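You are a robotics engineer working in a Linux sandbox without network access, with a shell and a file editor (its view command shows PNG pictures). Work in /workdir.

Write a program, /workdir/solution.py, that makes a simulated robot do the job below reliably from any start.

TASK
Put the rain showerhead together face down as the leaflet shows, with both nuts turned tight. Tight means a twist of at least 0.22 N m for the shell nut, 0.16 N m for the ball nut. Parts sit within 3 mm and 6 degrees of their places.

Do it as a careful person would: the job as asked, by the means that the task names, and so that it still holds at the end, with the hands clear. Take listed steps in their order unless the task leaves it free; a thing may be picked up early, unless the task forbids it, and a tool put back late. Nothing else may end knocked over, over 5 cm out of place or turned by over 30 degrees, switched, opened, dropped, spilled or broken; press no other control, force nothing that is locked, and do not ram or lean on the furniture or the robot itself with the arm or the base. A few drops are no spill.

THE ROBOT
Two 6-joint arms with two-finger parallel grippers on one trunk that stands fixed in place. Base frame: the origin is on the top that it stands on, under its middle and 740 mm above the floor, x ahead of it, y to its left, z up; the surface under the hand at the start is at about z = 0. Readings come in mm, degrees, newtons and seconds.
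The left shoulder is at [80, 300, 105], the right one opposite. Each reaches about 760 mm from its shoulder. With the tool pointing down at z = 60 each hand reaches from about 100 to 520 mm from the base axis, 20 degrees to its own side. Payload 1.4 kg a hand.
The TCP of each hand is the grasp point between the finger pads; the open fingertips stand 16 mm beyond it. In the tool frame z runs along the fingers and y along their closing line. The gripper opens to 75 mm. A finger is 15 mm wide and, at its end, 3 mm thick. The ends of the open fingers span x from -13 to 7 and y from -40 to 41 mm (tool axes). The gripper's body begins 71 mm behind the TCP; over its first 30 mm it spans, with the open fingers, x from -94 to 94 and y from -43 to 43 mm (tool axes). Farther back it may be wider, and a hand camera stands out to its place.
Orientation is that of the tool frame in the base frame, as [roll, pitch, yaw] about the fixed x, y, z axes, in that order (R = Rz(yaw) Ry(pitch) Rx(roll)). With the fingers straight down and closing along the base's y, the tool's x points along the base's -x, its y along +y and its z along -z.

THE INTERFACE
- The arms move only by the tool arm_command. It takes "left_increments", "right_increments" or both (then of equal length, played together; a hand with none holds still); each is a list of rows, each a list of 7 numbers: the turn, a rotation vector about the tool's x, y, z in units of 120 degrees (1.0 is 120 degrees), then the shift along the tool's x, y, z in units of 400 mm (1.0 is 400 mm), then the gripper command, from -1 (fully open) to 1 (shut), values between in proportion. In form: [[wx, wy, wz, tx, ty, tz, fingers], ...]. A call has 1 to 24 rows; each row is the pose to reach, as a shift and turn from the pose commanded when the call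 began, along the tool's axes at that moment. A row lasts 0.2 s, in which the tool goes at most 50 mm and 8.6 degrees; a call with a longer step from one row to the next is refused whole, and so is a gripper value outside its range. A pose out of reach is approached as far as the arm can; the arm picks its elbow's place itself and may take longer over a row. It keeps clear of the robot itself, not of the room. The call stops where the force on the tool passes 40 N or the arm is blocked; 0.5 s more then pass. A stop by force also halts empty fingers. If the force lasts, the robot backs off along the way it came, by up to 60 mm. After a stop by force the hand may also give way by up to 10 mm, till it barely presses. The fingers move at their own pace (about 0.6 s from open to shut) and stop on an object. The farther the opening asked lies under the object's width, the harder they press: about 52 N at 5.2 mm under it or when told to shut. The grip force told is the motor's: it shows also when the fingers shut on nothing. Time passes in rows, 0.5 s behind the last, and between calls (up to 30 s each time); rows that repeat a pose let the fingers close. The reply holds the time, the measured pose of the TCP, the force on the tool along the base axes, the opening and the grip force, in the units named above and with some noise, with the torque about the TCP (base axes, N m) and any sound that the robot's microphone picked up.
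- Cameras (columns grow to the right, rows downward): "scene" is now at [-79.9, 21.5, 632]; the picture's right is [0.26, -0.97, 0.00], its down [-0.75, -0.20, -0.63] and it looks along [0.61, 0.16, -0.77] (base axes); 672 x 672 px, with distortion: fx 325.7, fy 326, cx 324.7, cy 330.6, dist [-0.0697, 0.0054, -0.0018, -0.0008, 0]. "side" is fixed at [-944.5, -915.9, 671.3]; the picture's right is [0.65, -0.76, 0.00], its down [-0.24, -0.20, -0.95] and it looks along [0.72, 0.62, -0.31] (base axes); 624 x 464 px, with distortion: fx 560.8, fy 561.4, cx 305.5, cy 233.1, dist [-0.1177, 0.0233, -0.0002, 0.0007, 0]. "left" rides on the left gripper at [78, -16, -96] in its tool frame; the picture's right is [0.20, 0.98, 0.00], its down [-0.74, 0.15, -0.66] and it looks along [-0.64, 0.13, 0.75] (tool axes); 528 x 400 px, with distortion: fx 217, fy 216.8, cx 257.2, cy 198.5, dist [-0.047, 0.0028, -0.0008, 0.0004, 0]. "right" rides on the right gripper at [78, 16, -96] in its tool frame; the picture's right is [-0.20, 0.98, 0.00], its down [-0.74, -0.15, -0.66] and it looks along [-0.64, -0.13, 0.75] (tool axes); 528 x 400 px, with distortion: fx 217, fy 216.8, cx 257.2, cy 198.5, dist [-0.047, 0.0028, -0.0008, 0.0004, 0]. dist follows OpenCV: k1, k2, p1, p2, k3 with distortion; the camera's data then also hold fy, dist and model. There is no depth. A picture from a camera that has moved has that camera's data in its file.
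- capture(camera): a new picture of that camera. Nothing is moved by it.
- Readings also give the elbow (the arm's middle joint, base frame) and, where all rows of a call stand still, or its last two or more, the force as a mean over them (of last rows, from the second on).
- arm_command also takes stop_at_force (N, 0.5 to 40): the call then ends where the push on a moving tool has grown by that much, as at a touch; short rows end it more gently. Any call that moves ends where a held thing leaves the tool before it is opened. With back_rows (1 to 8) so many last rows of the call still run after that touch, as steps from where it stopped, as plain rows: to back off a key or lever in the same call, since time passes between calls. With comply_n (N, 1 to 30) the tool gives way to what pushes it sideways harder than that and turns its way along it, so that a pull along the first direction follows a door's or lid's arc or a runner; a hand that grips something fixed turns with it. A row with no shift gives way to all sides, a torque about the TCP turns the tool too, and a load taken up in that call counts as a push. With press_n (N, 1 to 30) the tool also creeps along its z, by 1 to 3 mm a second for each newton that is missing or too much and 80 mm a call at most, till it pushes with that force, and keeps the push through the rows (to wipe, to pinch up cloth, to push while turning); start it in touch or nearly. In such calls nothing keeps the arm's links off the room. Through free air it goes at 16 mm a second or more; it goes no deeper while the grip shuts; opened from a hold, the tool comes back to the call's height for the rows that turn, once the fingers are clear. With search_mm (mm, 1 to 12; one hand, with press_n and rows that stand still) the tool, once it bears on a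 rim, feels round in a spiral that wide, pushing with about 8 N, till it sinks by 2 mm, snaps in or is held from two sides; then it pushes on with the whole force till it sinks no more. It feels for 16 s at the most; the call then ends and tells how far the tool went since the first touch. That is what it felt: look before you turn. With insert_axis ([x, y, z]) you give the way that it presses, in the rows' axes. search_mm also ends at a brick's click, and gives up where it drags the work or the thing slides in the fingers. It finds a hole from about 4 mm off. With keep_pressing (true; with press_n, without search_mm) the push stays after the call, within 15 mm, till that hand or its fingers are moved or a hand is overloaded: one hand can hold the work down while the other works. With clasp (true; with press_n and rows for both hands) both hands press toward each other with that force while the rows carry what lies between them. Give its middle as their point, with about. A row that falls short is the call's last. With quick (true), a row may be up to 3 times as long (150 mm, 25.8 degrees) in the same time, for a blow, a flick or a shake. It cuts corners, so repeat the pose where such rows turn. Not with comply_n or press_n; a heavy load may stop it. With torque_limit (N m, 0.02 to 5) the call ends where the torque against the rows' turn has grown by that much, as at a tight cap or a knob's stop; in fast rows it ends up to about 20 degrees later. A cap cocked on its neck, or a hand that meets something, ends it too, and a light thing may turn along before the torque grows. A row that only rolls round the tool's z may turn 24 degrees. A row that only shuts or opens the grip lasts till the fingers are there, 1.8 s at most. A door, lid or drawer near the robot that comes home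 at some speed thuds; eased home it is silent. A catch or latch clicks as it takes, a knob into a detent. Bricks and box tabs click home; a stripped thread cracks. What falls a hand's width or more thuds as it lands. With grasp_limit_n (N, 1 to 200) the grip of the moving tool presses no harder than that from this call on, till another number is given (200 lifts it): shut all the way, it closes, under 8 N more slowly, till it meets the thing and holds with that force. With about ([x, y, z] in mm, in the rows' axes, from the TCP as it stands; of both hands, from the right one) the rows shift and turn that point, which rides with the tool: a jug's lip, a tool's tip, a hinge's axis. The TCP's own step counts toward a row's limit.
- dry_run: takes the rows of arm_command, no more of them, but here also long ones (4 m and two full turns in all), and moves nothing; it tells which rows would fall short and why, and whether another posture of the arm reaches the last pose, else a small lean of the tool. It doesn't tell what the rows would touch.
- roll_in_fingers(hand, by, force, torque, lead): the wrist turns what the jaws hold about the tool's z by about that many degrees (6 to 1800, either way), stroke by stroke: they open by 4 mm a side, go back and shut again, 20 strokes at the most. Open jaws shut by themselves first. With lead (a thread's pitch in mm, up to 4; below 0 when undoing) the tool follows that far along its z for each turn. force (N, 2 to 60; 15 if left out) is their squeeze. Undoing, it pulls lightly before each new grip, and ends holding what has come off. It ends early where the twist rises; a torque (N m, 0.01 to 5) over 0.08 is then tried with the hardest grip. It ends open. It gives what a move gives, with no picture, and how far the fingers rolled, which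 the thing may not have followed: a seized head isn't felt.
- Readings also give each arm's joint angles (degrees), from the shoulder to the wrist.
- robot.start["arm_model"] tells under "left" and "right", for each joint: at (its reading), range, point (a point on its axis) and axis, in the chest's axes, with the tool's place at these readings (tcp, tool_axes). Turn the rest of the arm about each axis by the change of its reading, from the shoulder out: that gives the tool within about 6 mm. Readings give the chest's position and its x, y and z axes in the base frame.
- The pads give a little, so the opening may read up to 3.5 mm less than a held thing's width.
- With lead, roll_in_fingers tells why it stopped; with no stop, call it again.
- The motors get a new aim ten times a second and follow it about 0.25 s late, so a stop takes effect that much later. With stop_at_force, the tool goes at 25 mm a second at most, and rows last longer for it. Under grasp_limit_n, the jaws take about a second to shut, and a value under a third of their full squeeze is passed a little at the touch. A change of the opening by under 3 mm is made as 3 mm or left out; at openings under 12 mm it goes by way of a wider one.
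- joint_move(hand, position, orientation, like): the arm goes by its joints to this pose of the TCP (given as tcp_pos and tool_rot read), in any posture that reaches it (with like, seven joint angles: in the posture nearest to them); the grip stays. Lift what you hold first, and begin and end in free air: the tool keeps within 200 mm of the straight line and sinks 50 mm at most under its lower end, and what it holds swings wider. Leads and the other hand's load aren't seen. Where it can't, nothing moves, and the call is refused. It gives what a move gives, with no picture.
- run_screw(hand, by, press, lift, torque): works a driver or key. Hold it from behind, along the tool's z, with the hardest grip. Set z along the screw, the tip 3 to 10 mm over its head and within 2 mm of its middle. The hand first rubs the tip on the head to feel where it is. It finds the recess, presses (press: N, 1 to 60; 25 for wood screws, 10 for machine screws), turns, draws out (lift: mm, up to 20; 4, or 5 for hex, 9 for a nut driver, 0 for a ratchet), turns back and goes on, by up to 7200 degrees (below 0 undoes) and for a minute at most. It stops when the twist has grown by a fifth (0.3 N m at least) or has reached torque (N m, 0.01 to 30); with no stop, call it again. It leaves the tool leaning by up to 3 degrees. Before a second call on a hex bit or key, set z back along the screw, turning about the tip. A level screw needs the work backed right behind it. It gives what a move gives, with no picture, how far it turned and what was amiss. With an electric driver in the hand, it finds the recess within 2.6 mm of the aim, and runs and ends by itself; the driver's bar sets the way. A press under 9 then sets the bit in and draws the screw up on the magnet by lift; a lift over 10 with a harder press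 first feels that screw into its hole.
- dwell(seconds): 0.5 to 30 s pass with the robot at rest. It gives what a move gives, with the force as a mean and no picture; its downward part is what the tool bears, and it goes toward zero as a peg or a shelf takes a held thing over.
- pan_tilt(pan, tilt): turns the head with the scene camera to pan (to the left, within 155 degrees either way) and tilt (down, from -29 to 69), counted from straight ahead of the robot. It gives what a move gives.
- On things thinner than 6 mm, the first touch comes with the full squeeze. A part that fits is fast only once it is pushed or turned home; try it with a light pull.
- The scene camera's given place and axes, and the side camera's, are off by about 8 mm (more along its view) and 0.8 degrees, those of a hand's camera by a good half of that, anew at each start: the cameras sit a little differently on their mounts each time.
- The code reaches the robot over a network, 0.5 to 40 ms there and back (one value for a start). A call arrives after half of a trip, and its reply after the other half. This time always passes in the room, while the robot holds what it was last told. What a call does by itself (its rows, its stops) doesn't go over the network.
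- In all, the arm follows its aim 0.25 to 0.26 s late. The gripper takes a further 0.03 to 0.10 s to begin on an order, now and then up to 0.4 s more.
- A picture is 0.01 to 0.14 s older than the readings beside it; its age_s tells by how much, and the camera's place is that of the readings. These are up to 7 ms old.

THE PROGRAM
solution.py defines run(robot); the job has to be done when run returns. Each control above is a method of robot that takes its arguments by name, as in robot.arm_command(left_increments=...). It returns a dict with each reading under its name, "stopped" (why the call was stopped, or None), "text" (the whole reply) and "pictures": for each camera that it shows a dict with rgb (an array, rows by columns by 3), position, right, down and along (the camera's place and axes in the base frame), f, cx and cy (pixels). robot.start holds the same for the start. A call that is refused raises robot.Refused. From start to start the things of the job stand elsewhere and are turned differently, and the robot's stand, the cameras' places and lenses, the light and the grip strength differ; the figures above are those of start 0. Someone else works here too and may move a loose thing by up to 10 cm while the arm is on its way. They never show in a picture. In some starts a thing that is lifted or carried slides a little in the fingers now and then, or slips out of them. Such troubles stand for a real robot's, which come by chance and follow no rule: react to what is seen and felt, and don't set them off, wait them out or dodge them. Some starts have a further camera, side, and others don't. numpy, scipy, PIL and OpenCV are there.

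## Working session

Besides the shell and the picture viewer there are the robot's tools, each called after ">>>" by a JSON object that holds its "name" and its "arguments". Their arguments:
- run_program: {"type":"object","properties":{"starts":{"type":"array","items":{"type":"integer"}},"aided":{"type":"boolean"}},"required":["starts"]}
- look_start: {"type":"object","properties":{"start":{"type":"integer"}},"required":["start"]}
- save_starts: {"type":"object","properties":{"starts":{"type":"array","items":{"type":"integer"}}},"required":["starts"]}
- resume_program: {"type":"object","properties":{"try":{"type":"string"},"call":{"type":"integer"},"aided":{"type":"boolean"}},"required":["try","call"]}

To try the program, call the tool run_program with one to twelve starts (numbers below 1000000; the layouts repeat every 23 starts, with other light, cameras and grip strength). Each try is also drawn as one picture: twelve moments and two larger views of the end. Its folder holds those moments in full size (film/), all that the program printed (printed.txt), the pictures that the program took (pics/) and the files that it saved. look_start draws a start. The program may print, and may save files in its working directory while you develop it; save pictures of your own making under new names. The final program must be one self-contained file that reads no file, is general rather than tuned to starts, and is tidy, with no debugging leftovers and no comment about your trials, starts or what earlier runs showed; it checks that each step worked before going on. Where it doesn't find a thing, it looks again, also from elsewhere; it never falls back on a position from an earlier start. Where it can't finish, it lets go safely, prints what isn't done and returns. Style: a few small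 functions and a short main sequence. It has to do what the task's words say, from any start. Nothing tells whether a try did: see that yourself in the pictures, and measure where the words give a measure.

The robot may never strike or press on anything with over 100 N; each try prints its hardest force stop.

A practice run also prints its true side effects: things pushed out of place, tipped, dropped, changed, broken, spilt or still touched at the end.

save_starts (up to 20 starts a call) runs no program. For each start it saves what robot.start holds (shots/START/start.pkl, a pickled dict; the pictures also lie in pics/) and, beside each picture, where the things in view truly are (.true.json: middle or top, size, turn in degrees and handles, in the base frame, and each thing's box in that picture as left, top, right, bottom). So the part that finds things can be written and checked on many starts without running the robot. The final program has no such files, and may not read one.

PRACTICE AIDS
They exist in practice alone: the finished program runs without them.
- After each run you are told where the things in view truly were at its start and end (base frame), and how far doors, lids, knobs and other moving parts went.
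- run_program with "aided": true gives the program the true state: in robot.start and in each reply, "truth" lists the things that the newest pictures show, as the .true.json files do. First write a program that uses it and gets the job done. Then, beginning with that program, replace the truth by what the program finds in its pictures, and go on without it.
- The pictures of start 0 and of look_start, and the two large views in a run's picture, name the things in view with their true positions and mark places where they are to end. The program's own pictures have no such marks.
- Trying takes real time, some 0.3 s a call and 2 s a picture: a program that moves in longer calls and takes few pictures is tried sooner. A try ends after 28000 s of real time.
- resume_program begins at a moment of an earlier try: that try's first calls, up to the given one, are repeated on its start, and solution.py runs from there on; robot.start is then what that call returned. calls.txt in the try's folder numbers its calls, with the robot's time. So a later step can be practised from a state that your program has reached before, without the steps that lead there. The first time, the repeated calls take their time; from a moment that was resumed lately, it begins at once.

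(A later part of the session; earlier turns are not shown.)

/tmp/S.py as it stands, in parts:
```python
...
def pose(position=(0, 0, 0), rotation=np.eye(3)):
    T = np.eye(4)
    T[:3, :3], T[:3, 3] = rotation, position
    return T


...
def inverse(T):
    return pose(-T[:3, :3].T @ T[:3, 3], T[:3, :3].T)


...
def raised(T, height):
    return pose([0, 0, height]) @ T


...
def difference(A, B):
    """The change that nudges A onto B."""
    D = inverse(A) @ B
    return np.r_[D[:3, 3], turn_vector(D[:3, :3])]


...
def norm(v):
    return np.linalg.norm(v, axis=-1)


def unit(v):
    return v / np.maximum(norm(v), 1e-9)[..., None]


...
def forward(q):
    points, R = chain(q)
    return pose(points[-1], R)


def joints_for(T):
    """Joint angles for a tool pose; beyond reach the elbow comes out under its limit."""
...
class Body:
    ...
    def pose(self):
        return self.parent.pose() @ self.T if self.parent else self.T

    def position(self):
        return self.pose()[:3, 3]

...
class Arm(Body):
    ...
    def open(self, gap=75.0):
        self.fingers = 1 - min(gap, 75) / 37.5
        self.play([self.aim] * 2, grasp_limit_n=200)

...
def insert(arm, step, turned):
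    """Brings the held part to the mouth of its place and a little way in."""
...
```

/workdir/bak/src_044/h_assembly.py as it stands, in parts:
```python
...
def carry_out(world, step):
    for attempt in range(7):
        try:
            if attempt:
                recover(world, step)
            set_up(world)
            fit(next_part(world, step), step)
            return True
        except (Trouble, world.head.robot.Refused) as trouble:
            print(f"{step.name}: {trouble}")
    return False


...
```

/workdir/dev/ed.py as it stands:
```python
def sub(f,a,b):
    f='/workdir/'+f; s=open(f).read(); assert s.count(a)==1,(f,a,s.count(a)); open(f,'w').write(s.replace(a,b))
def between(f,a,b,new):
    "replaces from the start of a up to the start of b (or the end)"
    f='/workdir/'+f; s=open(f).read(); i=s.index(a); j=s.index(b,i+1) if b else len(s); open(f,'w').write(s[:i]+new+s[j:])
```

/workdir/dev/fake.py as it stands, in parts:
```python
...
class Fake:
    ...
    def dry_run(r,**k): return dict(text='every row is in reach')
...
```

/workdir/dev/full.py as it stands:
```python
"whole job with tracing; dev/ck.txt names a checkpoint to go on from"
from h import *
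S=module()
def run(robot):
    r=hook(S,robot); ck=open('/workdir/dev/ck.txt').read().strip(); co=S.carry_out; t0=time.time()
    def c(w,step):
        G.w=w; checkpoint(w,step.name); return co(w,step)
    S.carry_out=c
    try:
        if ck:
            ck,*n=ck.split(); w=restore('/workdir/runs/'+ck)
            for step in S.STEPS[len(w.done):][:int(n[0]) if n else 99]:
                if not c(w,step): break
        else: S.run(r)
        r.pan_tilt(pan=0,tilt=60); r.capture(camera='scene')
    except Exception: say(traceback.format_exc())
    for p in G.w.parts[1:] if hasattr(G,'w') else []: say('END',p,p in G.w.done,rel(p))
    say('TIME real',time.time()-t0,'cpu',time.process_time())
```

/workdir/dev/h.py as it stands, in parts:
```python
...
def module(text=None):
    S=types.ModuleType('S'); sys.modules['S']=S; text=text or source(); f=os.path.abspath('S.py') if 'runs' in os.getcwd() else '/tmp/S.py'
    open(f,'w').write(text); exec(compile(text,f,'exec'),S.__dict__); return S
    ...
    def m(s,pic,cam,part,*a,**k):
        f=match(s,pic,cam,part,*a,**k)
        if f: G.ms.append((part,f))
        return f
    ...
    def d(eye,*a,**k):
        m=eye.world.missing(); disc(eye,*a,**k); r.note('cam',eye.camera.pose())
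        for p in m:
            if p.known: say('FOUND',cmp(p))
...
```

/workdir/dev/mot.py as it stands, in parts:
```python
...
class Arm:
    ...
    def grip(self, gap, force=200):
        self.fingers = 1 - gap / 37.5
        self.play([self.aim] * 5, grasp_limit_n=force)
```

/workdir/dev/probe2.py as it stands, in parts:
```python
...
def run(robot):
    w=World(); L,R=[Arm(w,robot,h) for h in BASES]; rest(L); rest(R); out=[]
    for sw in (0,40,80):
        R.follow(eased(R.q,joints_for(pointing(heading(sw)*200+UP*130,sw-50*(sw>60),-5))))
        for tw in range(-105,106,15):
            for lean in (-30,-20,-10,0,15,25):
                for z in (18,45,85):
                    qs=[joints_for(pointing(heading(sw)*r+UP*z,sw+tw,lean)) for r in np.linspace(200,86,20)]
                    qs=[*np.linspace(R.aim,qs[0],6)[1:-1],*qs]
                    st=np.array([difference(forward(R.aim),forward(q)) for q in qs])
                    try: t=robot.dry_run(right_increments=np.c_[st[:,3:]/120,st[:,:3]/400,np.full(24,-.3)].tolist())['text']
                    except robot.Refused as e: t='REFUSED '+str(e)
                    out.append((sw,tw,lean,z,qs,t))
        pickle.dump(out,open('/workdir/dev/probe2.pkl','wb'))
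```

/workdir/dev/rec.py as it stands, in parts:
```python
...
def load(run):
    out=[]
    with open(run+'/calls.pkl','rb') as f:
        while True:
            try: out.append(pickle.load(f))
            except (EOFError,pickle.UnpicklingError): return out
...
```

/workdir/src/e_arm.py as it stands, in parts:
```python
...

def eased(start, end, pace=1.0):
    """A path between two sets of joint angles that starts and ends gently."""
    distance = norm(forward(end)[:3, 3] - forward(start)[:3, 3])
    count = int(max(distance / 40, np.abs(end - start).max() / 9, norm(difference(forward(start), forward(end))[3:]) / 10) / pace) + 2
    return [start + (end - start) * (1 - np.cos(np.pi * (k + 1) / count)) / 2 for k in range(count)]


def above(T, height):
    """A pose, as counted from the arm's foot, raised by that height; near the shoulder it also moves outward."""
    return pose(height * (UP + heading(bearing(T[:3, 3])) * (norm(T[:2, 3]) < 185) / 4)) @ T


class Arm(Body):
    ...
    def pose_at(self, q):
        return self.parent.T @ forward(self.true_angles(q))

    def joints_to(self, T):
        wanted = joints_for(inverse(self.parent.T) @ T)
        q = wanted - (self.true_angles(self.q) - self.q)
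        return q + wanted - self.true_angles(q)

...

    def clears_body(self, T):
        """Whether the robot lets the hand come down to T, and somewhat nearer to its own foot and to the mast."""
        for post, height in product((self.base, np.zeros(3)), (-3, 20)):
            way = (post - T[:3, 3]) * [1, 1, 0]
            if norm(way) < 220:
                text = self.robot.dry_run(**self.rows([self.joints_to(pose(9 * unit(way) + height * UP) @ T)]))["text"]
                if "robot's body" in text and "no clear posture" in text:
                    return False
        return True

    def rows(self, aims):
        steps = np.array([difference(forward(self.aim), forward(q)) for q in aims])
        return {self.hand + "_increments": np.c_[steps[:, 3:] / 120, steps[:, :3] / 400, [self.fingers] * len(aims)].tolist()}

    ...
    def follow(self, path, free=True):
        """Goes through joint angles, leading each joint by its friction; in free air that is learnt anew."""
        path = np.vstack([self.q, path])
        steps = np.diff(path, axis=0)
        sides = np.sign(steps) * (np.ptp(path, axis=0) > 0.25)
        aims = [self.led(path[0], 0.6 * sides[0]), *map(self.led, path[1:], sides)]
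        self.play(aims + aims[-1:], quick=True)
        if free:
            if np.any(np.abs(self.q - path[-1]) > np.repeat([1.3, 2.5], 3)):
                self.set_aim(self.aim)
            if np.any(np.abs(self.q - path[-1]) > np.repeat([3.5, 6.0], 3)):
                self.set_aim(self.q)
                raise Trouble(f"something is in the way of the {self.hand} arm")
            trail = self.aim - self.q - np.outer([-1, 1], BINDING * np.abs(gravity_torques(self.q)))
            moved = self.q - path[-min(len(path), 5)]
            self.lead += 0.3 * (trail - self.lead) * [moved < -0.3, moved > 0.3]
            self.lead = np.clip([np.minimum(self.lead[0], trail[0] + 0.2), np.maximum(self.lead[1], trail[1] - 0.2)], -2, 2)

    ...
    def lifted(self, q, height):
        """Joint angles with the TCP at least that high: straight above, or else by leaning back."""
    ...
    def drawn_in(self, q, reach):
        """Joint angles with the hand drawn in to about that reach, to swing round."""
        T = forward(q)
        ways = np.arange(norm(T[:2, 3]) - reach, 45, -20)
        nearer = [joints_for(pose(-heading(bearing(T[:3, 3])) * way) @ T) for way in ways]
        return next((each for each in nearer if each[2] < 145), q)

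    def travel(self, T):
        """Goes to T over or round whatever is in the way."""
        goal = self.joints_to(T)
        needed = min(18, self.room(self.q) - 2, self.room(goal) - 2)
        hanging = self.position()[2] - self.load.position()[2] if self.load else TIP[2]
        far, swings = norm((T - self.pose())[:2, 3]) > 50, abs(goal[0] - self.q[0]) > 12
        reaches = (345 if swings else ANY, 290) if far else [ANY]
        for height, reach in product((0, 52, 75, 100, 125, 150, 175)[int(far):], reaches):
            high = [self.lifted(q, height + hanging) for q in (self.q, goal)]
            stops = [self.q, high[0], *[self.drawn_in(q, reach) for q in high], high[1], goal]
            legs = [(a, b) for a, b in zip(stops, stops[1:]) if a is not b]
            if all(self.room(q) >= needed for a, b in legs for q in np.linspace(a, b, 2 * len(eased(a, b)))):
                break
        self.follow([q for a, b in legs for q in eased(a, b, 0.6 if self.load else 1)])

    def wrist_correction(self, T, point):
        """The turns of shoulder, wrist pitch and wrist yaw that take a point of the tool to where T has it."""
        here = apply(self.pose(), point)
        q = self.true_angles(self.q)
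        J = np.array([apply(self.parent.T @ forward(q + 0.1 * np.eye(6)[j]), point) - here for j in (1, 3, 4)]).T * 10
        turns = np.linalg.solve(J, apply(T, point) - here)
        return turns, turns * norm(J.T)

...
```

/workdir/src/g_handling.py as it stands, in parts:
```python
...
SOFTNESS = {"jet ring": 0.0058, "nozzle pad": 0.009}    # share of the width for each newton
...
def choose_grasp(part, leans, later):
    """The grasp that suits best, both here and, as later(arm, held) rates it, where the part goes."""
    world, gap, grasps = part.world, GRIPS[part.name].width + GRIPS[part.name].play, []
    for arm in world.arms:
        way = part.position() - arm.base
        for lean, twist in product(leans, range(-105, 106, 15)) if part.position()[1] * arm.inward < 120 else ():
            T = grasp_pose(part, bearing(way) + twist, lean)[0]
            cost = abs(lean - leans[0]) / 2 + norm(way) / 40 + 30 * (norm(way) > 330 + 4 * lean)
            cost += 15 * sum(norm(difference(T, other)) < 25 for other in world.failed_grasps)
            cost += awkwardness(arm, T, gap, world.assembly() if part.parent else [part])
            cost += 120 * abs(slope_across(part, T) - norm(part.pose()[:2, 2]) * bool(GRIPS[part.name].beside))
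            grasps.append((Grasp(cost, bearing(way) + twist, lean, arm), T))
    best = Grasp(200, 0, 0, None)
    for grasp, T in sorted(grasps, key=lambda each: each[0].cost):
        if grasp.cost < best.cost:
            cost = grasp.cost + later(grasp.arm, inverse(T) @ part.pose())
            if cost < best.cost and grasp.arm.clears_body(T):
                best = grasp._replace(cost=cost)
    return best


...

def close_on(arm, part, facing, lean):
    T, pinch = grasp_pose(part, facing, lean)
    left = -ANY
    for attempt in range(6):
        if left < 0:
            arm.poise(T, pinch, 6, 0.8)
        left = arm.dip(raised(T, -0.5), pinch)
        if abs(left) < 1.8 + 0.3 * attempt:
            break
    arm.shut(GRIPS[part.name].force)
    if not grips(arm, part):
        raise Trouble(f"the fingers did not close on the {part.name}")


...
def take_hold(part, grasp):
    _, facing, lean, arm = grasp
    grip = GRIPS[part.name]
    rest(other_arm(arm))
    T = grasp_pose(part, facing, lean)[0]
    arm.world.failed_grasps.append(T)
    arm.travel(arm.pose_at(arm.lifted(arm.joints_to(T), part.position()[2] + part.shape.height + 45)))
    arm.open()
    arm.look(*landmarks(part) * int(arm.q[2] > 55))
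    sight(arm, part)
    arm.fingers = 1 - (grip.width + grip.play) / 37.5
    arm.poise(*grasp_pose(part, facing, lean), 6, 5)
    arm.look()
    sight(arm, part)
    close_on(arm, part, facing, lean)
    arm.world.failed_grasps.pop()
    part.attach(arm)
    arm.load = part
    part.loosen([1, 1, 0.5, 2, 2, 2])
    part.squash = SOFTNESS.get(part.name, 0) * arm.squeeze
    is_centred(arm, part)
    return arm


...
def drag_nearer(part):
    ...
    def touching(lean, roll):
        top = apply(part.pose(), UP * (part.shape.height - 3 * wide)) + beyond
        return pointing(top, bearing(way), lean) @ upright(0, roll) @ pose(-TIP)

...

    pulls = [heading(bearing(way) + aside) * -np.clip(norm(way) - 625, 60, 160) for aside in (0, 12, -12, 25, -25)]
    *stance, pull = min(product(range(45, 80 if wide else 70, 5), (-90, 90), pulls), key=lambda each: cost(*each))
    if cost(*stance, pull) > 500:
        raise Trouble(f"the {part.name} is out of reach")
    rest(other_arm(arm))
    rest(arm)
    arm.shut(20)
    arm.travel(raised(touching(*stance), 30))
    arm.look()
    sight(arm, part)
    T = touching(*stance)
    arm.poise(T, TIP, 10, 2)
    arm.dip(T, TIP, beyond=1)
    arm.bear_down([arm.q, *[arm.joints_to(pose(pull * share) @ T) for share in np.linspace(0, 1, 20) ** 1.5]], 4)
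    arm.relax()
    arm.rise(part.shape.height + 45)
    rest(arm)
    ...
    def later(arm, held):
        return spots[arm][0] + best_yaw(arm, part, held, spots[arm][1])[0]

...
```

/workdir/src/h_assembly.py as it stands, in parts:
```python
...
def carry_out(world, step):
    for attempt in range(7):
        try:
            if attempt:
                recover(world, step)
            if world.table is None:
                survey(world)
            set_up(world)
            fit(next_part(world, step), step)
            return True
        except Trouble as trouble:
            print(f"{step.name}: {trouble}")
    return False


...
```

```bash
cd /workdir/dev && cat moved.py; python moved.py 041 044 045 046 047 | cut -c1-150; python jr.py jet 047 | cut -c1-200
```

```text
"things on the table that moved while no hand was shut on them"
import sys; sys.path.insert(0,'/workdir/dev')
from h import *
from rec import load
for run in sorted(sum([glob.glob(f"/workdir/runs/{a.replace('_','_start')}" if '_' in a else f'/workdir/runs/{a}_start*') for a in sys.argv[1:]],[])):
    L=load(run); K=[dict(t,n=0) for t in L[0]['data'].get('truth') or []]; out=[]; held=False
    for e in L[1:]:
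        r=e['data'].get('reply') if isinstance(e['data'],dict) else None
        if not r or not r.get('truth'): continue
        if 'clock' in r: last=r
        T=r['truth']; used=set(); rest=[]
        for t in T:
            k=[i for i,k in enumerate(K) if k['name']==t['name'] and np.linalg.norm(np.subtract(k['centre'],t['centre']))<4 and abs(k['tilt']-t['tilt'])<20]
            if k: used.add(k[0]); K[k[0]]['n']=e['n']
            else: rest.append(t)
        for t in rest:
            c=[i for i,k in enumerate(K) if k['name']==t['name'] and i not in used]
            if not c or (t['name']=='nozzle pad' and sum(k['name']==t['name'] for k in K)<6): K.append(dict(t,n=e['n'])); continue
            i=min(c,key=lambda i:np.linalg.norm(np.subtract(K[i]['centre'],t['centre']))-1000*K[i].get('held',0)); used.add(i)
            hd=any(last[h+'_gripper_force']>2 and np.linalg.norm(np.subtract(last[h+'_tcp_pos'],t['centre']))<70 for h in('left','right'))
            d=np.linalg.norm(np.subtract(K[i]['centre'],t['centre']))
            onp=np.linalg.norm(np.subtract(K[i]['centre'][:2],[230,0]))<70 and K[i]['foot_top_z'][0]>2
            if not hd and (d>12 or not K[i].get('held')) and (not onp or d>25): out.append(f"{K[i]['n']}-{e['n']} {t['name']}{'(held)' if K[i].get('held') else ''} {np.int32(K[i]['centre'])}>{np.int32(t['centre'])} t{t['tilt']}")
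            K[i]=dict(t,n=e['n'],held=hd)
    print(run[14:]); [print('  ',' '.join(o.split())) for o in out[:int(os.environ.get('N',10))]]
041_start0
   253-254 nozzle pad [ 315 -261 10]>[ 281 -217 10] t0
   407-408 nozzle pad(held) [175 -4 13]>[258 -55 20] t22
   407-408 nozzle pad(held) [198 40 21]>[253 34 13] t0
   596-597 stem seal(held) [232 -13 79]>[230 -11 43] t2
   771-772 nozzle pad(held) [208 -55 13]>[268 22 13] t0
   771-772 nozzle pad [204 32 13]>[185 -5 13] t0
   771-772 nozzle pad [253 34 13]>[219 32 13] t0
   772-773 nozzle pad(held) [249 -62 13]>[277 -28 13] t0
   809-810 nozzle pad(held) [241 -62 13]>[279 -24 13] t0
   809-810 nozzle pad [277 -28 13]>[243 -58 13] t0
041_start1
   532-533 stem seal [228 -3 56]>[229 -4 30] t0
   935-936 nozzle pad(held) [229 -52 13]>[276 -14 13] t0
   935-936 nozzle pad [272 -26 13]>[239 -46 13] t0
041_start2
   117-118 nozzle pad [ 218 -267 10]>[ 273 -248 10] t0
   440-441 stem seal(held) [230 5 78]>[230 4 52] t2
   612-613 nozzle pad(held) [187 -20 13]>[191 37 13] t0
   1102-1103 nozzle pad(held) [185 -12 13]>[211 58 13] t0
   1102-1103 nozzle pad [273 -22 13]>[199 -27 13] t0
041_start3
   219-220 nozzle pad [ 360 -222 10]>[ 422 -221 10] t0
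   221-222 nozzle pad [ 422 -221 10]>[ 458 -220 10] t0
   348-349 nozzle pad [ 456 -285 10]>[ 459 -282 10] t0
041_start4
041_start5
   174-175 nozzle pad [489 117 10]>[424 122 10] t0
   383-384 stem seal(held) [232 -2 81]>[231 -2 45] t1
   735-736 nozzle pad(held) [277 -18 13]>[259 54 13] t0
   735-736 nozzle pad [271 34 13]>[281 11 13] t0
   180-752 ball nut [449 539 16]>[232 12 83] t0
044_start13
   311-312 spreader disc [204 500 7]>[206 501 11] t1
   429-430 stem seal [229 -2 58]>[229 -2 30] t0
   643-644 nozzle pad(held) [249 -48 13]>[264 39 13] t0
   643-644 nozzle pad(held) [199 -40 13]>[182 14 13] t0
   643-644 nozzle pad [181 6 13]>[196 -35 13] t0
   868-869 nozzle pad(held) [245 -46 13]>[280 18 13] t0
   868-869 nozzle pad [280 -8 13]>[265 -29 13] t0
044_start14
   431-432 stem seal(held) [227 -4 79]>[228 -4 45] t2
   448-449 ball joint [629 438 20]>[518 448 12] t95
044_start3
044_start4
   468-469 stem seal [238 -3 78]>[237 -4 48] t2
   635-636 nozzle pad(held) [262 -46 13]>[285 -7 13] t0
   636-637 nozzle pad(held) [211 39 14]>[186 6 13] t0
   636-637 nozzle pad(held) [208 -45 13]>[216 45 13] t0
044_start5
   402-403 stem seal(held) [231 0 82]>[229 -1 48] t2
   557-558 nozzle pad(held) [274 24 13]>[239 56 13] t0
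   557-558 nozzle pad [231 50 13]>[278 25 13] t0
044_start7
   594-595 stem seal(held) [232 -1 79]>[232 -2 50] t2
   776-777 nozzle pad(held) [241 -52 13]>[189 26 13] t0
   776-777 nozzle pad [189 19 13]>[233 -47 13] t0
045_start10
045_start11
   431-432 stem seal(held) [229 -4 78]>[228 -4 40] t1
   587-588 nozzle pad [277 -24 13]>[231 43 13] t0
   587-588 nozzle pad [239 -56 13]>[271 -32 13] t0
   588-589 nozzle pad(held) [227 -55 13]>[236 50 13] t0
   945-946 nozzle pad(held) [224 -48 13]>[182 7 13] t0
   945-946 nozzle pad [270 -28 13]>[251 -45 13] t0
   945-946 nozzle pad [236 50 13]>[211 46 13] t0
   945-946 nozzle pad [190 30 13]>[280 -5 13] t0
   945-946 nozzle pad [184 -18 13]>[202 -39 13] t0
045_start12
   375-376 stem seal(held) [230 0 79]>[229 0 43] t1
   729-730 nozzle pad(held) [266 -35 13]>[188 27 13] t0
   729-730 nozzle pad [280 14 13]>[280 -12 13] t0
   729-730 nozzle pad [214 -43 13]>[240 -42 13] t0
   729-730 nozzle pad [198 42 13]>[274 36 13] t0
045_start15
045_start16
045_start19
   420-421 stem seal(held) [223 1 79]>[223 1 48] t2
   865-866 nozzle pad(held) [235 -42 13]>[271 10 13] t0
   865-866 nozzle pad [270 -9 13]>[246 -32 13] t0
045_start21
   158-159 jet ring [224 -1 39]>[224 -1 7] t0
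045_start6
   63-64 flow limiter [287 -83 6]>[ 225 -105 6] t0
   456-457 stem seal [226 1 56]>[226 1 30] t0
045_start8
   466-467 stem seal(held) [228 4 79]>[227 3 46] t1
   640-641 nozzle pad(held) [218 53 14]>[234 51 13] t0
   641-642 nozzle pad(held) [225 -48 13]>[266 -24 13] t0
   641-642 nozzle pad [271 -26 13]>[189 38 13] t0
045_start9
   410-411 stem seal(held) [229 2 79]>[229 2 46] t2
   575-576 nozzle pad(held) [279 1 14]>[278 -11 13] t0
   576-577 nozzle pad(held) [196 -37 13]>[212 61 13] t0
   576-577 nozzle pad [215 47 13]>[261 48 13] t0
   783-784 nozzle pad(held) [192 -21 13]>[240 67 13] t0
   783-784 nozzle pad(held) [238 -34 13]>[175 12 13] t0
   783-784 nozzle pad [273 1 13]>[255 -17 13] t0
   783-784 nozzle pad [178 27 13]>[206 -26 13] t0
   784-785 nozzle pad [192 59 13]>[206 64 13] t0
046_start17
   396-397 stem seal(held) [227 -8 78]>[227 -8 45] t2
   562-563 nozzle pad(held) [177 -14 13]>[200 43 13] t0
   793-794 nozzle pad(held) [178 -1 13]>[187 39 13] t0
   793-794 nozzle pad(held) [206 -42 13]>[267 -20 13] t0
   793-794 nozzle pad [255 -39 13]>[222 -39 13] t0
   684-794 nozzle pad [200 43 13]>[182 -11 13] t0
046_start18
   328-329 nozzle pad(held) [ 367 -291 10]>[ 459 -283 10] t0
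   469-470 stem seal(held) [229 -3 79]>[229 -3 44] t2
   636-637 nozzle pad(held) [241 -51 13]>[211 49 13] t0
   636-637 nozzle pad [265 32 13]>[245 -43 13] t0
   636-637 nozzle pad [217 45 13]>[260 40 13] t0
   879-880 nozzle pad(held) [195 -37 13]>[190 37 13] t0
   879-880 nozzle pad [260 40 13]>[237 52 13] t0
   879-880 nozzle pad [276 -6 13]>[217 -44 13] t0
   879-880 nozzle pad [211 49 13]>[274 19 13] t0
046_start20
   274-275 nozzle pad [ 152 -233 10]>[ 171 -292 10] t0
   499-500 stem seal(held) [231 -6 82]>[230 -7 44] t2
046_start21
   479-480 stem seal(held) [230 -3 78]>[230 -3 50] t2
   494-495 back shell [808 344 17]>[683 338 17] t0
   670-671 nozzle pad(held) [254 41 14]>[212 55 13] t0
   670-671 nozzle pad(held) [253 -44 14]>[179 17 13] t0
   670-671 nozzle pad [179 4 13]>[246 -38 13] t0
046_start22
   158-159 jet ring(held) [ 328 -259 46]>[ 337 -265 4] t0
   162-163 jet ring [ 337 -265 4]>[ 427 -282 4] t0
   222-223 jet ring(held) [ 336 -261 48]>[ 346 -261 4] t0
   575-576 stem seal [225 2 78]>[226 1 52] t2
   740-741 nozzle pad(held) [209 -47 13]>[245 53 13] t0
   740-741 nozzle pad [194 39 13]>[175 1 13] t0
   740-741 nozzle pad [242 45 13]>[194 47 13] t0
   950-951 nozzle pad(held) [206 -38 13]>[266 34 13] t0
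   950-951 nozzle pad [273 14 13]>[219 -37 13] t0
046_start3
   95-96 nozzle pad [ 360 -222 10]>[ 325 -262 10] t0
   471-472 stem seal(held) [228 2 79]>[228 2 44] t1
046_start33
   435-436 stem seal(held) [230 0 79]>[230 0 47] t2
   608-609 nozzle pad(held) [249 -49 13]>[185 18 13] t0
   608-609 nozzle pad [184 6 13]>[197 -30 13] t0
   819-820 nozzle pad(held) [246 -44 13]>[211 52 13] t0
   819-820 nozzle pad [282 -10 13]>[261 -34 13] t0
   819-820 nozzle pad [267 39 13]>[285 9 13] t0
   819-820 nozzle pad [219 52 13]>[260 52 13] t0
046_start37
   292-293 nozzle pad [ 378 -266 10]>[ 430 -345 10] t0
   337-338 nozzle pad [ 430 -345 10]>[ 428 -370 10] t1
   337-338 flow limiter [431 -35 6]>[415 -42 6] t3
   339-340 nozzle pad [ 428 -370 10]>[ 433 -372 10] t0
   463-464 stem seal(held) [230 4 79]>[231 3 53] t3
   477-478 back shell [822 379 17]>[674 366 17] t0
   477-478 ball joint [629 438 20]>[546 431 20] t0
   659-660 nozzle pad(held) [262 44 13]>[181 20 13] t0
   668-669 flow limiter [415 -42 6]>[409 -42 6] t0
   858-859 ball nut [772 231 16]>[743 219 17] t90
046_start38
046_start39
   442-443 stem seal(held) [231 2 79]>[231 2 43] t1
047_start26
   147-148 jet ring(held) [ 366 -107 54]>[383 -93 4] t0
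   432-433 stem seal [ 151 -158 4]>[ 103 -114 4] t0
   480-481 stem seal(held) [229 0 79]>[229 -1 46] t1
   689-690 flow limiter(held) [ 338 -210 54]>[ 113 -269 6] t180
047_start32
   230-231 nozzle pad [289 315 10]>[241 284 10] t0
   441-442 stem seal [230 -3 59]>[230 -3 30] t1
   606-607 nozzle pad(held) [195 -36 13]>[185 19 13] t0
   816-817 nozzle pad(held) [195 -29 13]>[203 48 13] t0
   816-817 nozzle pad [277 -13 13]>[210 -36 13] t0
   816-817 nozzle pad [223 52 13]>[280 12 13] t0
047_start36
   395-396 stem seal(held) [226 1 79]>[226 0 53] t2
   596-597 nozzle pad(held) [244 -49 13]>[260 40 13] t0
   596-597 nozzle pad(held) [195 -39 13]>[272 -8 13] t0
   596-597 nozzle pad [276 -10 13]>[189 -31 13] t0
   838-839 nozzle pad(held) [237 -44 13]>[274 12 13] t0
   838-839 nozzle pad [272 -8 13]>[250 -32 13] t0
   858-859 inlet strainer [548 304 8]>[548 304 34] t0
047_start41
   103-104 jet ring [386 439 4]>[310 409 4] t0
   480-481 stem seal(held) [227 0 79]>[227 0 47] t2
   669-670 nozzle pad(held) [195 -39 13]>[176 17 13] t0
   669-670 nozzle pad(held) [245 -46 13]>[210 52 13] t0
   669-670 nozzle pad [257 38 13]>[240 -41 13] t0
   669-670 nozzle pad [208 45 13]>[258 43 13] t0
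   905-906 nozzle pad(held) [191 -31 13]>[195 53 13] t0
   905-906 nozzle pad [272 -4 13]>[201 -33 13] t0
   905-906 nozzle pad [210 52 13]>[272 15 13] t0
047_start42
   231-232 nozzle pad [ 78 155 10]>[ -3 161 10] t0
047_start43
   495-496 stem seal(held) [232 -5 79]>[231 -5 49] t2
   660-661 nozzle pad(held) [196 31 13]>[209 -40 13] t0
   660-661 nozzle pad(held) [245 43 16]>[276 12 13] t0
   660-661 nozzle pad [279 4 13]>[197 45 13] t0
   660-661 nozzle pad [212 -50 13]>[247 51 13] t0
047_start44
   484-485 stem seal(held) [225 -3 79]>[224 -2 52] t2
   502-503 back shell [808 344 17]>[680 337 17] t0
   679-680 nozzle pad(held) [255 37 13]>[206 57 13] t0
   976-977 nozzle pad(held) [254 48 13]>[210 55 13] t0
   834-977 nozzle pad [271 1 13]>[257 45 13] t0
   989-990 nozzle pad [241 -40 13]>[273 22 13] t0
   990-991 nozzle pad [206 -33 13]>[255 -25 13] t0
047_start45
   74-75 spreader disc [359 216 7]>[402 222 7] t0
   509-510 stem seal(held) [228 -1 78]>[227 -1 46] t2
   528-529 back shell(held) [435 425 32]>[437 408 17] t0
   718-719 nozzle pad(held) [211 -47 13]>[247 51 13] t0
   718-719 nozzle pad [194 38 13]>[178 -1 13] t0
   718-719 nozzle pad [243 47 13]>[197 45 13] t0
   938-939 nozzle pad(held) [207 -40 13]>[274 29 13] t0
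   938-939 nozzle pad [274 10 13]>[221 -38 13] t0
047_start60
   440-441 stem seal(held) [229 1 78]>[229 1 44] t2
   481-482 back shell [822 379 17]>[818 379 17] t0
047_start62
047_26 r lean 15 41.30 4.20 133: -4.05 miss -0.4 0.2 t3 pitch -12>-11(0.70) | >slide_home
047_32 r lean 15 44.90 7.60 128: -10.26 miss 0.2 -0. t5 pitch -14>-7(0.76) | >slide_home
047_36 r lean 15 42.90 8.50 86: -7.66 miss 0.6 -0. t5 pitch -15>-17(0.74) | >slide_home
047_41 l lean 15 43.10 10.90 138: -2.72 miss 0.2 -0.5 t2 pitch -14>-15(0.83) | 148: -1.51 miss -1.8 0.1 t6 pitch -15>-6(0.86) | 160: -5.69 miss 0.5 -0. t5 pitch -6>-10(0.82) | 172: -7.85 miss 0.4 -0.2
047_42 l lean 35 41.30 13.50 130: -8.79 miss 0.6 -0.1 t1 pitch -35>-34(0.74) | >slide_home
047_43 l lean 15 42.30 10.90 127: -7.79 miss 0.4 0.2 t19 pitch -13>1(0.65) | 134: -7.82 miss 0.5 0.2 t12 pitch 10>40(0.51) | >slide_home
047_44 l lean 15 44.60 6.00 143: -3.72 miss 0.4 -1. t2 pitch -14>-15(0.80) | >slide_home
047_45 r lean 15 44.80 6.60 136: -9.47 miss 0.7 0.1 t2 pitch -15>-12(0.73) | >slide_home
047_60 l lean 15 43.60 8.10 119: -9.22 miss 1. 0. t8 pitch -14>-5(0.78) | >slide_home
047_62 l lean 15 44.60 5.70 127: -3.62 miss 0.3 -0.1 t0 pitch -14>-14(0.81) | >slide_home
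```

View /workdir/runs/047_start42/film/11_442s.png

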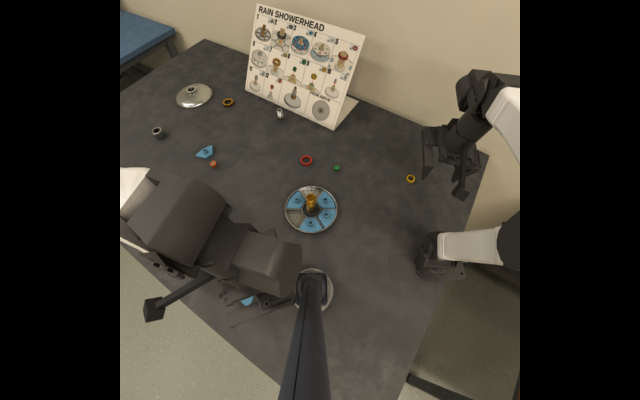

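```bash
cd /workdir/dev && python - <<'E'
import sys; sys.path.insert(0,'/workdir/dev')
from h import *
from rec import load
import re,collections
C=collections.Counter(); ex={}
for run in glob.glob('/workdir/runs/047_start*'):
  for e in load(run):
    if e['name']=='dry_run':
        t=e['data']['reply']['text']; k=re.sub(r'-?[\d.]+','#',t); C[k]+=1; ex[k]=(t,list(e['data']['reply']))
for k,n in C.most_common(8): print(n,ex[k])
o=pickle.load(open('probe2.pkl','rb'))
for k in (100,333,500): print(o[k][:4],o[k][-1])
E
./T 047_62 272 284; cat fake.py | head -90
```

```text
217 ('every row is in reach', ['stopped', 'text', 'every row is in reach', 'truth', 'pictures'])
58 ("left hand would fall short: row 1 (row 1: the arm would meet the robot's body; short by 91.0 mm and 14.0 degrees; another posture of the arm reaches the last pose)", ['stopped', 'text', 'left hand would fall short', 'truth', 'pictures'])
26 ("right hand would fall short: row 1 (row 1: the arm would meet the robot's body; short by 27.0 mm and 6.0 degrees; no clear posture reaches the last pose from here; it does with the tool turned by [-7.0, 24.0, 17.0] degrees about the base axes)", ['stopped', 'text', 'right hand would fall short', 'truth', 'pictures'])
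22 ("left hand would fall short: row 1 (row 1: the arm would meet the robot's body; short by 12.0 mm and 2.0 degrees; no clear posture reaches the last pose from here; it does with the tool turned by [-1.0, 14.0, -5.0] degrees about the base axes)", ['stopped', 'text', 'left hand would fall short', 'truth', 'pictures'])
16 ("right hand would fall short: row 1 (row 1: the arm would meet the robot's body; short by 69.0 mm and 31.0 degrees; another posture of the arm reaches the last pose)", ['stopped', 'text', 'right hand would fall short', 'truth', 'pictures'])
12 ('left hand would fall short: row 1 (row 1: the arm would meet the other arm; short by 161.0 mm and 24.0 degrees; another posture of the arm reaches the last pose)', ['stopped', 'text', 'left hand would fall short', 'truth', 'pictures'])
9 ('right hand would fall short: row 1 (row 1: the arm would meet the other arm; short by 137.0 mm and 36.0 degrees; another posture of the arm reaches the last pose)', ['stopped', 'text', 'right hand would fall short', 'truth', 'pictures'])
6 ("left hand would fall short: row 1 (row 1: the arm would meet the robot's body; short by 12.0 mm and 0.0 degrees; no clear posture reaches the last pose from here)", ['stopped', 'text', 'left hand would fall short', 'truth', 'pictures'])
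(0, -30, 0, 45) every row is in reach
(40, -60, 0, 18) right hand would fall short: row 20, 21, 22, 23, 24 (row 20: the arm would meet the robot's body; short by 8.0 mm and 0.0 degrees; no clear posture reaches the last pose from here; it does with the tool turned by [-13.0, 27.0, 0.0] degrees about the base axes)
(40, 75, 15, 85) right hand would fall short: row 19, 20, 21, 22, 23, 24 (row 19: the arm would meet the robot's body; short by 7.0 mm and 0.0 degrees; no clear posture reaches the last pose from here)
 278 317 choose_grasp nozzle_pad (15,25,0,35,-10) . = (38.01,3.65,25,L) [22]
 278 317 >take_hold nozzle_pad (38.01,3.65,25,L)
 279 322 travel R [249.3 -316.6 140. ] [1] [0.5 -0.6 -1.3]
 280 325 TEXT left hand out of reach, approached as far as the arm can: row 13 (row 13: the arm would meet the robot's body; short by 4.0 mm and 1.0 degrees)
 281 326 !travel Trouble('the left arm stopped: out of reach')
 281 326 >recover . nozzle_pad
 283 331 travel L [249.3 316.6 140. ] [1] [1.3 -0.6 -1. ]

"offline smoke test: ideal robot, truth-based matches. usage: fake.py START [drop probability]"
import sys; sys.path.insert(0,'/workdir/dev')
from h import *
from lays import layout
import full; S=full.S; globals().update({k:v for k,v in vars(S).items() if k[0]!='_'})
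s=int(sys.argv[1]); P=float(sys.argv[2]) if sys.argv[2:] else 0; rng=np.random.default_rng(s); ST={t.name:t for t in STEPS}
class Fake:
    class Refused(Exception): pass
    def __init__(r):
        r.start=pickle.load(open(f'/workdir/shots/{s}/start.pkl','rb')); r.t=0
        r.T={h:pose(r.start[h+'_tcp_pos'],Rotation.from_euler('xyz',r.start[h+'_tool_rot'],degrees=True).as_matrix()) for h in BASES}; r.aim=dict(r.T)
        r.gap={h:75. for h in BASES}; r.held={h:None for h in BASES}; L=layout(s)
        if not any(t['name']=='ball nut' for t in L): L=L+[dict(name='ball nut',centre=[560,560,0],yaw=0)]
        r.P=[types.SimpleNamespace(name=t['name'],T=upright(np.array(t['centre'])*[1,1,0],t['yaw']),n=0) for t in L]
    def reply(r,**k):
        r.t+=1; d=dict(clock=r.t,stopped=None,text='clock',truth=[dict(name=p.name,centre=apply(p.T,SHAPES[p.name].middle).round().tolist(),yaw=bearing(p.T[:3,0]),tilt=0,foot_top_z=[round(p.T[2,3])]) for p in r.P],**k)
        for h in BASES: d.update({h+'_tcp_pos':r.T[h][:3,3],h+'_tool_rot':Rotation.from_matrix(r.T[h][:3,:3]).as_euler('xyz',degrees=True),h+'_finger_gap':r.gap[h],h+'_gripper_force':5.,h+'_wrist_force':[0,0,0.],h+'_moment':[0,0,0.]})
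        return d
    def go(r,h,T):
        r.aim[h]=T; q0,a=(joints_for(pose(-BASES[h])@X) for X in(r.T[h],T)); f=FRICTION+BINDING*abs(gravity_torques(a)); p=r.held[h]
        if p and 'nut' in p.name and p.n>3 and p.T[2,3]>40: f[5]+=4.5
        r.T[h]=pose(BASES[h])@forward(np.clip(q0,a-f,a+f))
        if p: p.T=r.T[h]@p.rel
    def drop(r,h):
        p=r.held[h]; r.held[h]=None; pl=r.P[0].T; X=inverse(pl)@p.T
        if p.name in ST and abs(norm(X[:2,3])-ST[p.name].beside)<9:
            t=ST[p.name]; p.T=pl@nearest_place(t,X,t.release if t.torque and p.n<=3 or 'seal' in p.name else t.seat)
        else: p.T=upright(p.T[:3,3]*[1,1,0],bearing(p.T[:3,0]))
    def arm_command(r,**k):
        for h in BASES:
            A=last=r.aim[h]
            for row in np.array(k.get(h+'_increments',[])):
                T=nudged(A,np.r_[row[3:6]*400,row[:3]*120]); d=difference(last,T); last=T; m=3 if k.get('quick') else 1
                if norm(d[:3])>50*m or norm(d[3:])>8.6*m: raise r.Refused(f'long step {d}')
                r.go(h,T); g=(1-row[6])*37.5
                if r.held[h] and (g>r.gap[h] or rng.random()<P and norm(d[:3])>10 and norm((T-r.P[0].T)[:2,3])>130): r.drop(h)
                if not r.held[h]:
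                    for p in r.P[::-1]:
                        G_=GRIPS[p.name]
                        if g<G_.width<r.gap[h] and norm(apply(p.T,UP*G_.height)-apply(r.T[h],TIP+[0,G_.beside,0]))<8: r.held[h]=p; p.n+=1; p.rel=inverse(r.T[h])@p.T; g=G_.width-1; break
                        if g==0 and norm(apply(p.T,UP*SHAPES[p.name].height)-apply(r.T[h],TIP))<30: p.T[:2,3]=apply(r.T[h],TIP)[:2]
                        if 'seal' in p.name and p.T[2,3]>30 and 27<g<31 and apply(T,TIP)[2]<40: p.T[2,3]=26
                    r.gap[h]=g
        return r.reply()
    def joint_move(r,hand,position,orientation): r.go(hand,pose(position,Rotation.from_euler('xyz',orientation,degrees=True).as_matrix())); return r.reply()
    def pan_tilt(r,**k): return r.reply()
    def dwell(r,**k): return r.reply()
    def dry_run(r,**k): return dict(text='every row is in reach')
    def capture(r,camera): return r.reply(pictures={camera:r.start['pictures'][camera]})
F=Fake(); real=S.World.match; patches0=S.patches
def match(w,pic,cam,part,*a,**k):
    if rng.random()<.1: real(w,pic,cam,part,*a,**k)
    E,H=part.seen_from(cam); C=H@w.spread@H.T; p=min((p for p in F.P if p.name==part.name),key=lambda p:norm((p.T-part.pose())[:3,3])); T=inverse(cam.pose())@p.T
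    if not pic.shows(T[None,:3,3],-10)[0]: return None
    per=part.shape.period; y=bearing((inverse(T)@E)[:3,0]); T=T@upright(0,y-wrap(y,per) if per else y); d=difference(E,T); su=d@np.linalg.solve(C+np.eye(6)*.5,d); ok=su<25
    return types.SimpleNamespace(T=T,information=np.diag([9,9,9,1,1,per>0]),tug=np.zeros(6),marks=part.shape.marks,surprise=su,agreement=.9 if ok else .1,colour=1.,good=ok)
def patches(eye,shape):
    if rng.random()<.1: patches0(eye,shape)
    return [(1,p.T[:3,3]) for p in F.P if SHAPES[p.name] is shape and p.T[2,3]<1]
S.World.match=match; S.patches=patches; pr=S.Arm.pressing; S.Arm.pressing=lambda *a:pr(*a)*.01
os.makedirs(f'/tmp/fake/{s}',exist_ok=True); os.chdir(f'/tmp/fake/{s}'); full.run(F)
L=open('trace.txt').read(); print(s,'done',sum('True' in l for l in L.split('\n') if ' END ' in l),L.split('\n')[-2]); print(L[L.index('Traceback'):].split(' END ')[0][-700:] if 'Traceback' in L else '',end='')
```

```bash
cd /workdir/dev && cat ed.py && python - <<'E'
import sys; sys.path.insert(0,'/workdir/dev')
from h import *
from rec import load
S=module()
# Cartesian misses of free moves
out=[]
for run in sorted(glob.glob('/workdir/runs/04[67]_start*')):
  for e in load(run):
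    if e['name']=='move' and e['data']['free']:
        d=e['data']; m=S.difference(S.forward(d['q']),S.forward(d['path'][-1])); out.append((S.norm(m[:3]),S.norm(m[3:]),run[14:],e['n'],d['q']-d['path'][-1]))
for o in sorted(out,key=lambda o:-o[0])[:10]: print(o)
for o in sorted(out,key=lambda o:-o[1])[:6]: print(o)
for e in load('/workdir/runs/047_start62'):
    if 279<=e['n']<=281 and e['name'] in('arm_command','joint_move'):
        d=e['data']; r=d['reply']; print(e['n'],e['name'],r['left_tcp_pos'],r['left_joint angles'],[len(v) for k,v in d['args'].items() if 'incr' in k])
E
```

```text
def sub(f,a,b):
    f='/workdir/'+f; s=open(f).read(); assert s.count(a)==1,(f,a,s.count(a)); open(f,'w').write(s.replace(a,b))
def between(f,a,b,new):
    "replaces from the start of a up to the start of b (or the end)"
    f='/workdir/'+f; s=open(f).read(); i=s.index(a); j=s.index(b,i+1) if b else len(s); open(f,'w').write(s[:i]+new+s[j:])
(np.float64(43.86199291425117), np.float64(12.755635940231755), '046_start37', 335, array([ 2.8, -1.5, -0.5,  3. , -9.1, -5. ]))
(np.float64(23.405859952824862), np.float64(4.30116208784468), '047_start42', 85, array([-0. ,  1.4,  0.8,  2.2, -0.1, -0.1]))
(np.float64(19.527408450591782), np.float64(4.035469944020665), '047_start42', 88, array([ 0.4,  0.7,  0.8,  2.5,  0.2, -0.2]))
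(np.float64(18.780492842964954), np.float64(3.766429534099395), '046_start22', 104, array([-0. ,  1.4,  0.9,  1.4,  0.7,  0.2]))
(np.float64(17.603778238452005), np.float64(4.100392341342523), '047_start44', 996, array([-0.1,  0.1, -0.1, -4. , -0.3, -0.8]))
(np.float64(17.008702764472545), np.float64(3.8093039395393657), '046_start37', 339, array([-2. ,  1.2,  0.2,  1.3, -0. ,  1.2]))
(np.float64(16.839663125824696), np.float64(3.6567017773703436), '047_start45', 103, array([0.3, 0.9, 0.6, 2. , 0.9, 0.3]))
(np.float64(16.51326393271383), np.float64(2.901723257832917), '046_start22', 101, array([ 0. ,  0.6,  1. ,  1.3, -0.1,  0. ]))
(np.float64(15.775425829559639), np.float64(2.9013074864599524), '047_start45', 101, array([ 0. ,  0.7,  0.8,  1.5, -0.1,  0.1]))
(np.float64(15.518008817733048), np.float64(2.901723257832872), '046_start21', 107, array([-0. ,  0.7,  1.3,  0.9, -0.1, -0. ]))
(np.float64(43.86199291425117), np.float64(12.755635940231755), '046_start37', 335, array([ 2.8, -1.5, -0.5,  3. , -9.1, -5. ]))
(np.float64(23.405859952824862), np.float64(4.30116208784468), '047_start42', 85, array([-0. ,  1.4,  0.8,  2.2, -0.1, -0.1]))
(np.float64(17.603778238452005), np.float64(4.100392341342523), '047_start44', 996, array([-0.1,  0.1, -0.1, -4. , -0.3, -0.8]))
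(np.float64(19.527408450591782), np.float64(4.035469944020665), '047_start42', 88, array([ 0.4,  0.7,  0.8,  2.5,  0.2, -0.2]))
(np.float64(17.008702764472545), np.float64(3.8093039395393657), '046_start37', 339, array([-2. ,  1.2,  0.2,  1.3, -0. ,  1.2]))
(np.float64(18.780492842964954), np.float64(3.766429534099395), '046_start22', 104, array([-0. ,  1.4,  0.9,  1.4,  0.7,  0.2]))
279 arm_command [205.4, 50.4, 58.8] [62.6, -2.7, 0.0, 122.2, 42.7, 102.7, 31.6] [10]
280 arm_command [106.5, 29.8, 193.2] [86.5, -7.4, 0.0, 96.0, 79.7, 114.7, 81.9] [13]
281 joint_move [107.5, 32.7, 193.2] [86.5, -7.5, 0.0, 96.0, 80.6, 115.0, 83.0] []
```

```bash
cd /workdir/dev && python - <<'E'
import sys; sys.path.insert(0,'/workdir/dev')
from h import *
from rec import load
S=module()
import collections
D=collections.defaultdict(list)
for run in sorted(glob.glob('/workdir/runs/04[567]_start*')):
  last={}; k={}
  for e in load(run):
    if e['name']=='move':
        d=e['data']; h=d['hand']
        k[h]=k.get(h,0)+1 if last.get(h)==d['load'] else 0
        name=d['load'] or ('after '+str(last.get(h)) if k[h]==0 else None)
        last[h]=d['load']
        if d['free'] and k[h]<3 and name:
            dz=(S.forward(d['q'])-S.forward(d['path'][-1]))[2,3]
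            q=d['q']; hs=[S.forward(q+s)[2,3] for s in np.eye(7,6)]; J=np.subtract(hs[:6],hs[6]); per=np.sum(J*np.degrees(J)/1000/S.STIFFNESS)
            D[name,k[h]].append((dz,dz/per))
for k in sorted(D):
    v=np.array(D[k]); 
    if abs(v[:,0].mean())>1.5: print(k,len(v),v.mean(0),v.std(0),v.min(0))
E
```

```text
('after back shell', 0) 32 [2.7 0.7] [2.3 0.6] [-1.7 -0.7]
('after face plate', 0) 30 [7.7 2.7] [2.1 0.5] [2.9 1.3]
('back shell', 0) 32 [-2.3 -0.3] [3.3 0.6] [-10.9  -1.4]
('back shell', 1) 31 [-1.6 -0.5] [3.1 1. ] [-6.2 -1.5]
('back shell', 2) 31 [-2.1 -0.7] [1.3 0.5] [-4.  -1.8]
('ball joint', 2) 26 [-1.6 -0.6] [1.3 0.6] [-4.2 -1.7]
('face plate', 0) 30 [-9.6 -3.5] [4.1 0.5] [-22.1  -4.7]
('face plate', 1) 30 [-9.4 -3.7] [2.5 0.5] [-16.2  -4.6]
('face plate', 2) 30 [-4.2 -1.6] [1.3 0.6] [-5.9 -2.5]
('jet ring', 0) 41 [2.1 1. ] [2.7 1.1] [-2.5 -0.7]
('shell nut', 2) 25 [-1.7 -0.7] [1.9 0.7] [-4.7 -2.3]
('spreader disc', 1) 27 [-1.5 -0.7] [1.5 0.7] [-4.5 -2.2]
('spreader disc', 2) 27 [-1.8 -0.7] [1.  0.4] [-3.8 -1.8]
```

```bash
cd /workdir/dev && python - <<'E'
from ed import *
f='src/e_arm.py'
between(f,'    def clears_body(self, T):','    def rows(self','''    def clears_body(self, path):
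        """Whether the robot lets the hand take a path, also somewhat nearer to its own foot or to the mast."""
        poses = [forward(path[round(k)]) for k in np.linspace(0, len(path) - 1, 25)[1:]]
        for post in (np.zeros(3), -self.base):
            ways = np.array([(post - T[:3, 3]) * [1, 1, 0] for T in poses])
            if norm(ways).min() < 220:
                nearer = [joints_for(pose(min(2 * k, 9) * unit(ways[k])) @ T) for k, T in enumerate(poses)]
                if "robot's body" in self.robot.dry_run(**self.rows(nearer))["text"]:
                    return False
        return True

''')
sub(f,'''            if np.any(np.abs(self.q - path[-1]) > np.repeat([3.5, 6.0], 3)):
''','''            if np.any(norm(difference(forward(self.q), forward(path[-1])).reshape(2, 3)) > [32, 7]):
''')
between(f,'    def travel(self, T):','    def wrist_correction','''    def routes(self, goal, height):
        """The stops on the way to the goal, to swing round at that height: drawn in, or in the posture of either end."""
        hanging = self.position()[2] - self.load.position()[2] if self.load else TIP[2]
        start, end = (self.lifted(q, height + hanging) for q in (self.q, goal))
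        swings = [[self.drawn_in(q, reach) for q in (start, end)] for reach in (345, 290)]
        swings += [[np.r_[start[0], end[1:]]], [np.r_[end[0], start[1:]]]]
        direct = [[]] * bool(height == 0 or abs(end[0] - start[0]) < 12)
        return [[self.q, start, *stops, end, goal] for stops in direct + swings * (height > 0)]

    def travel(self, T):
        """Goes to T over or round whatever is in the way."""
        goal, best, most = self.joints_to(T), None, -ANY
        needed = min(18, self.room(self.q) - 2, self.room(goal) - 2)
        heights = (0, 52, 75, 100, 125, 150, 175)[int(norm((T - self.pose())[:2, 3]) > 50):]
        for stops in (stops for height in heights for stops in self.routes(goal, height)):
            path = eased(*stops, pace=0.5)
            room = min(needed, *map(self.room, path))
            if room > most and not self.clears_body(path):
                room -= 100
            if room > most:
                best, most = stops, room
            if room == needed:
                break
        self.follow(eased(*best, pace=0.6 if self.load else 1))

''')
between(f,'def eased(','def above','''def eased(*stops, pace=1.0):
    """A path through sets of joint angles that slows down gently at each."""
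    path = []
    for start, end in zip(stops, stops[1:]):
        distance, angle = norm(difference(forward(start), forward(end)).reshape(2, 3))
        count = int(max(distance / 40, np.abs(end - start).max() / 9, angle / 10) / pace) + 2 * (end is not start)
        path += [start + (end - start) * (1 - np.cos(np.pi * (k + 1) / count)) / 2 for k in range(count)]
    return path or [stops[-1]]


''')
f='src/g_handling.py'
sub(f,'''            if cost < best.cost and grasp.arm.clears_body(T):
''','''            if cost < best.cost and any(arm.clears_body(eased(*stops)) for stops in arm.routes(arm.joints_to(T), 60)):
''')
sub(f,'''        if grasp.cost < best.cost:
            cost = grasp.cost + later(grasp.arm, inverse(T) @ part.pose())
''','''        if grasp.cost < best.cost:
            arm = grasp.arm
            cost = grasp.cost + later(arm, inverse(T) @ part.pose())
''')
sub(f,'''    arm.travel(arm.pose_at(arm.lifted(arm.joints_to(T), part.position()[2] + part.shape.height + 45)))
''','''    hover(arm, T, part)
''')
sub(f,'''    arm.travel(raised(touching(*stance), 30))
''','''    hover(arm, touching(*stance), part)
''')
sub(f,'''def close_on(''','''def hover(arm, T, part):
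    arm.travel(arm.pose_at(arm.lifted(arm.joints_to(T), part.position()[2] + part.shape.height + 45)))


def close_on(''')
sub(f,'''    part.squash = SOFTNESS.get(part.name, 0) * arm.squeeze
''','''    part.squash = SOFTNESS.get(part.name, 0) * max(arm.squeeze, 2.2 * (grip.width - arm.gap) - 1.3)
''')
E
grep -n "eased(" ../src/*.py
```

```text
../src/e_arm.py:25:def eased(*stops, pace=1.0):
../src/e_arm.py:234:            path = eased(*stops, pace=0.5)
../src/e_arm.py:242:        self.follow(eased(*best, pace=0.6 if self.load else 1))
../src/f_survey.py:38:    arm.follow(eased(arm.q, joints_for(pointing(heading(facing) * 230 + UP * 330, facing, 65))))
../src/g_handling.py:63:            if cost < best.cost and any(arm.clears_body(eased(*stops)) for stops in arm.routes(arm.joints_to(T), 60)):
../src/g_handling.py:144:    arm.follow(eased(arm.q, arm.lifted(arm.q, arm.T[2, 3] + 35)))
```

```bash
cd /workdir && python - <<'E'
import sys; sys.path.insert(0,'dev')
from ed import *
sub('src/h_assembly.py','        except Trouble as trouble:\n            print','        except (Trouble, world.head.robot.Refused) as trouble:\n            print')
E
(python dev/fake.py 14 & python dev/fake.py 21 0.01; wait); grep -c . /tmp/fake/14/trace.txt; grep ' !' /tmp/fake/*/trace.txt | cut -c1-150 | tail
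```

```text
14 done 16  878  721 TIME real 34.09 cpu 34.06
nozzle pad: the nozzle pad is not in the hand
21 done 16  948  774 TIME real 37.32 cpu 37.34
838
/tmp/fake/21/trace.txt: 406  313 !fit Trouble('the nozzle pad is not in the hand')
/tmp/fake/7/trace.txt: 265  248 !fit Trouble('the nozzle pad is not in the hand')
/tmp/fake/7/trace.txt: 315  298 !fit Trouble('the nozzle pad is not in the hand')
/tmp/fake/7/trace.txt: 468  446   !set_down Trouble('the back shell is not in the hand')
/tmp/fake/7/trace.txt: 694  671 !fit Trouble('the ball nut is not in the hand')
```

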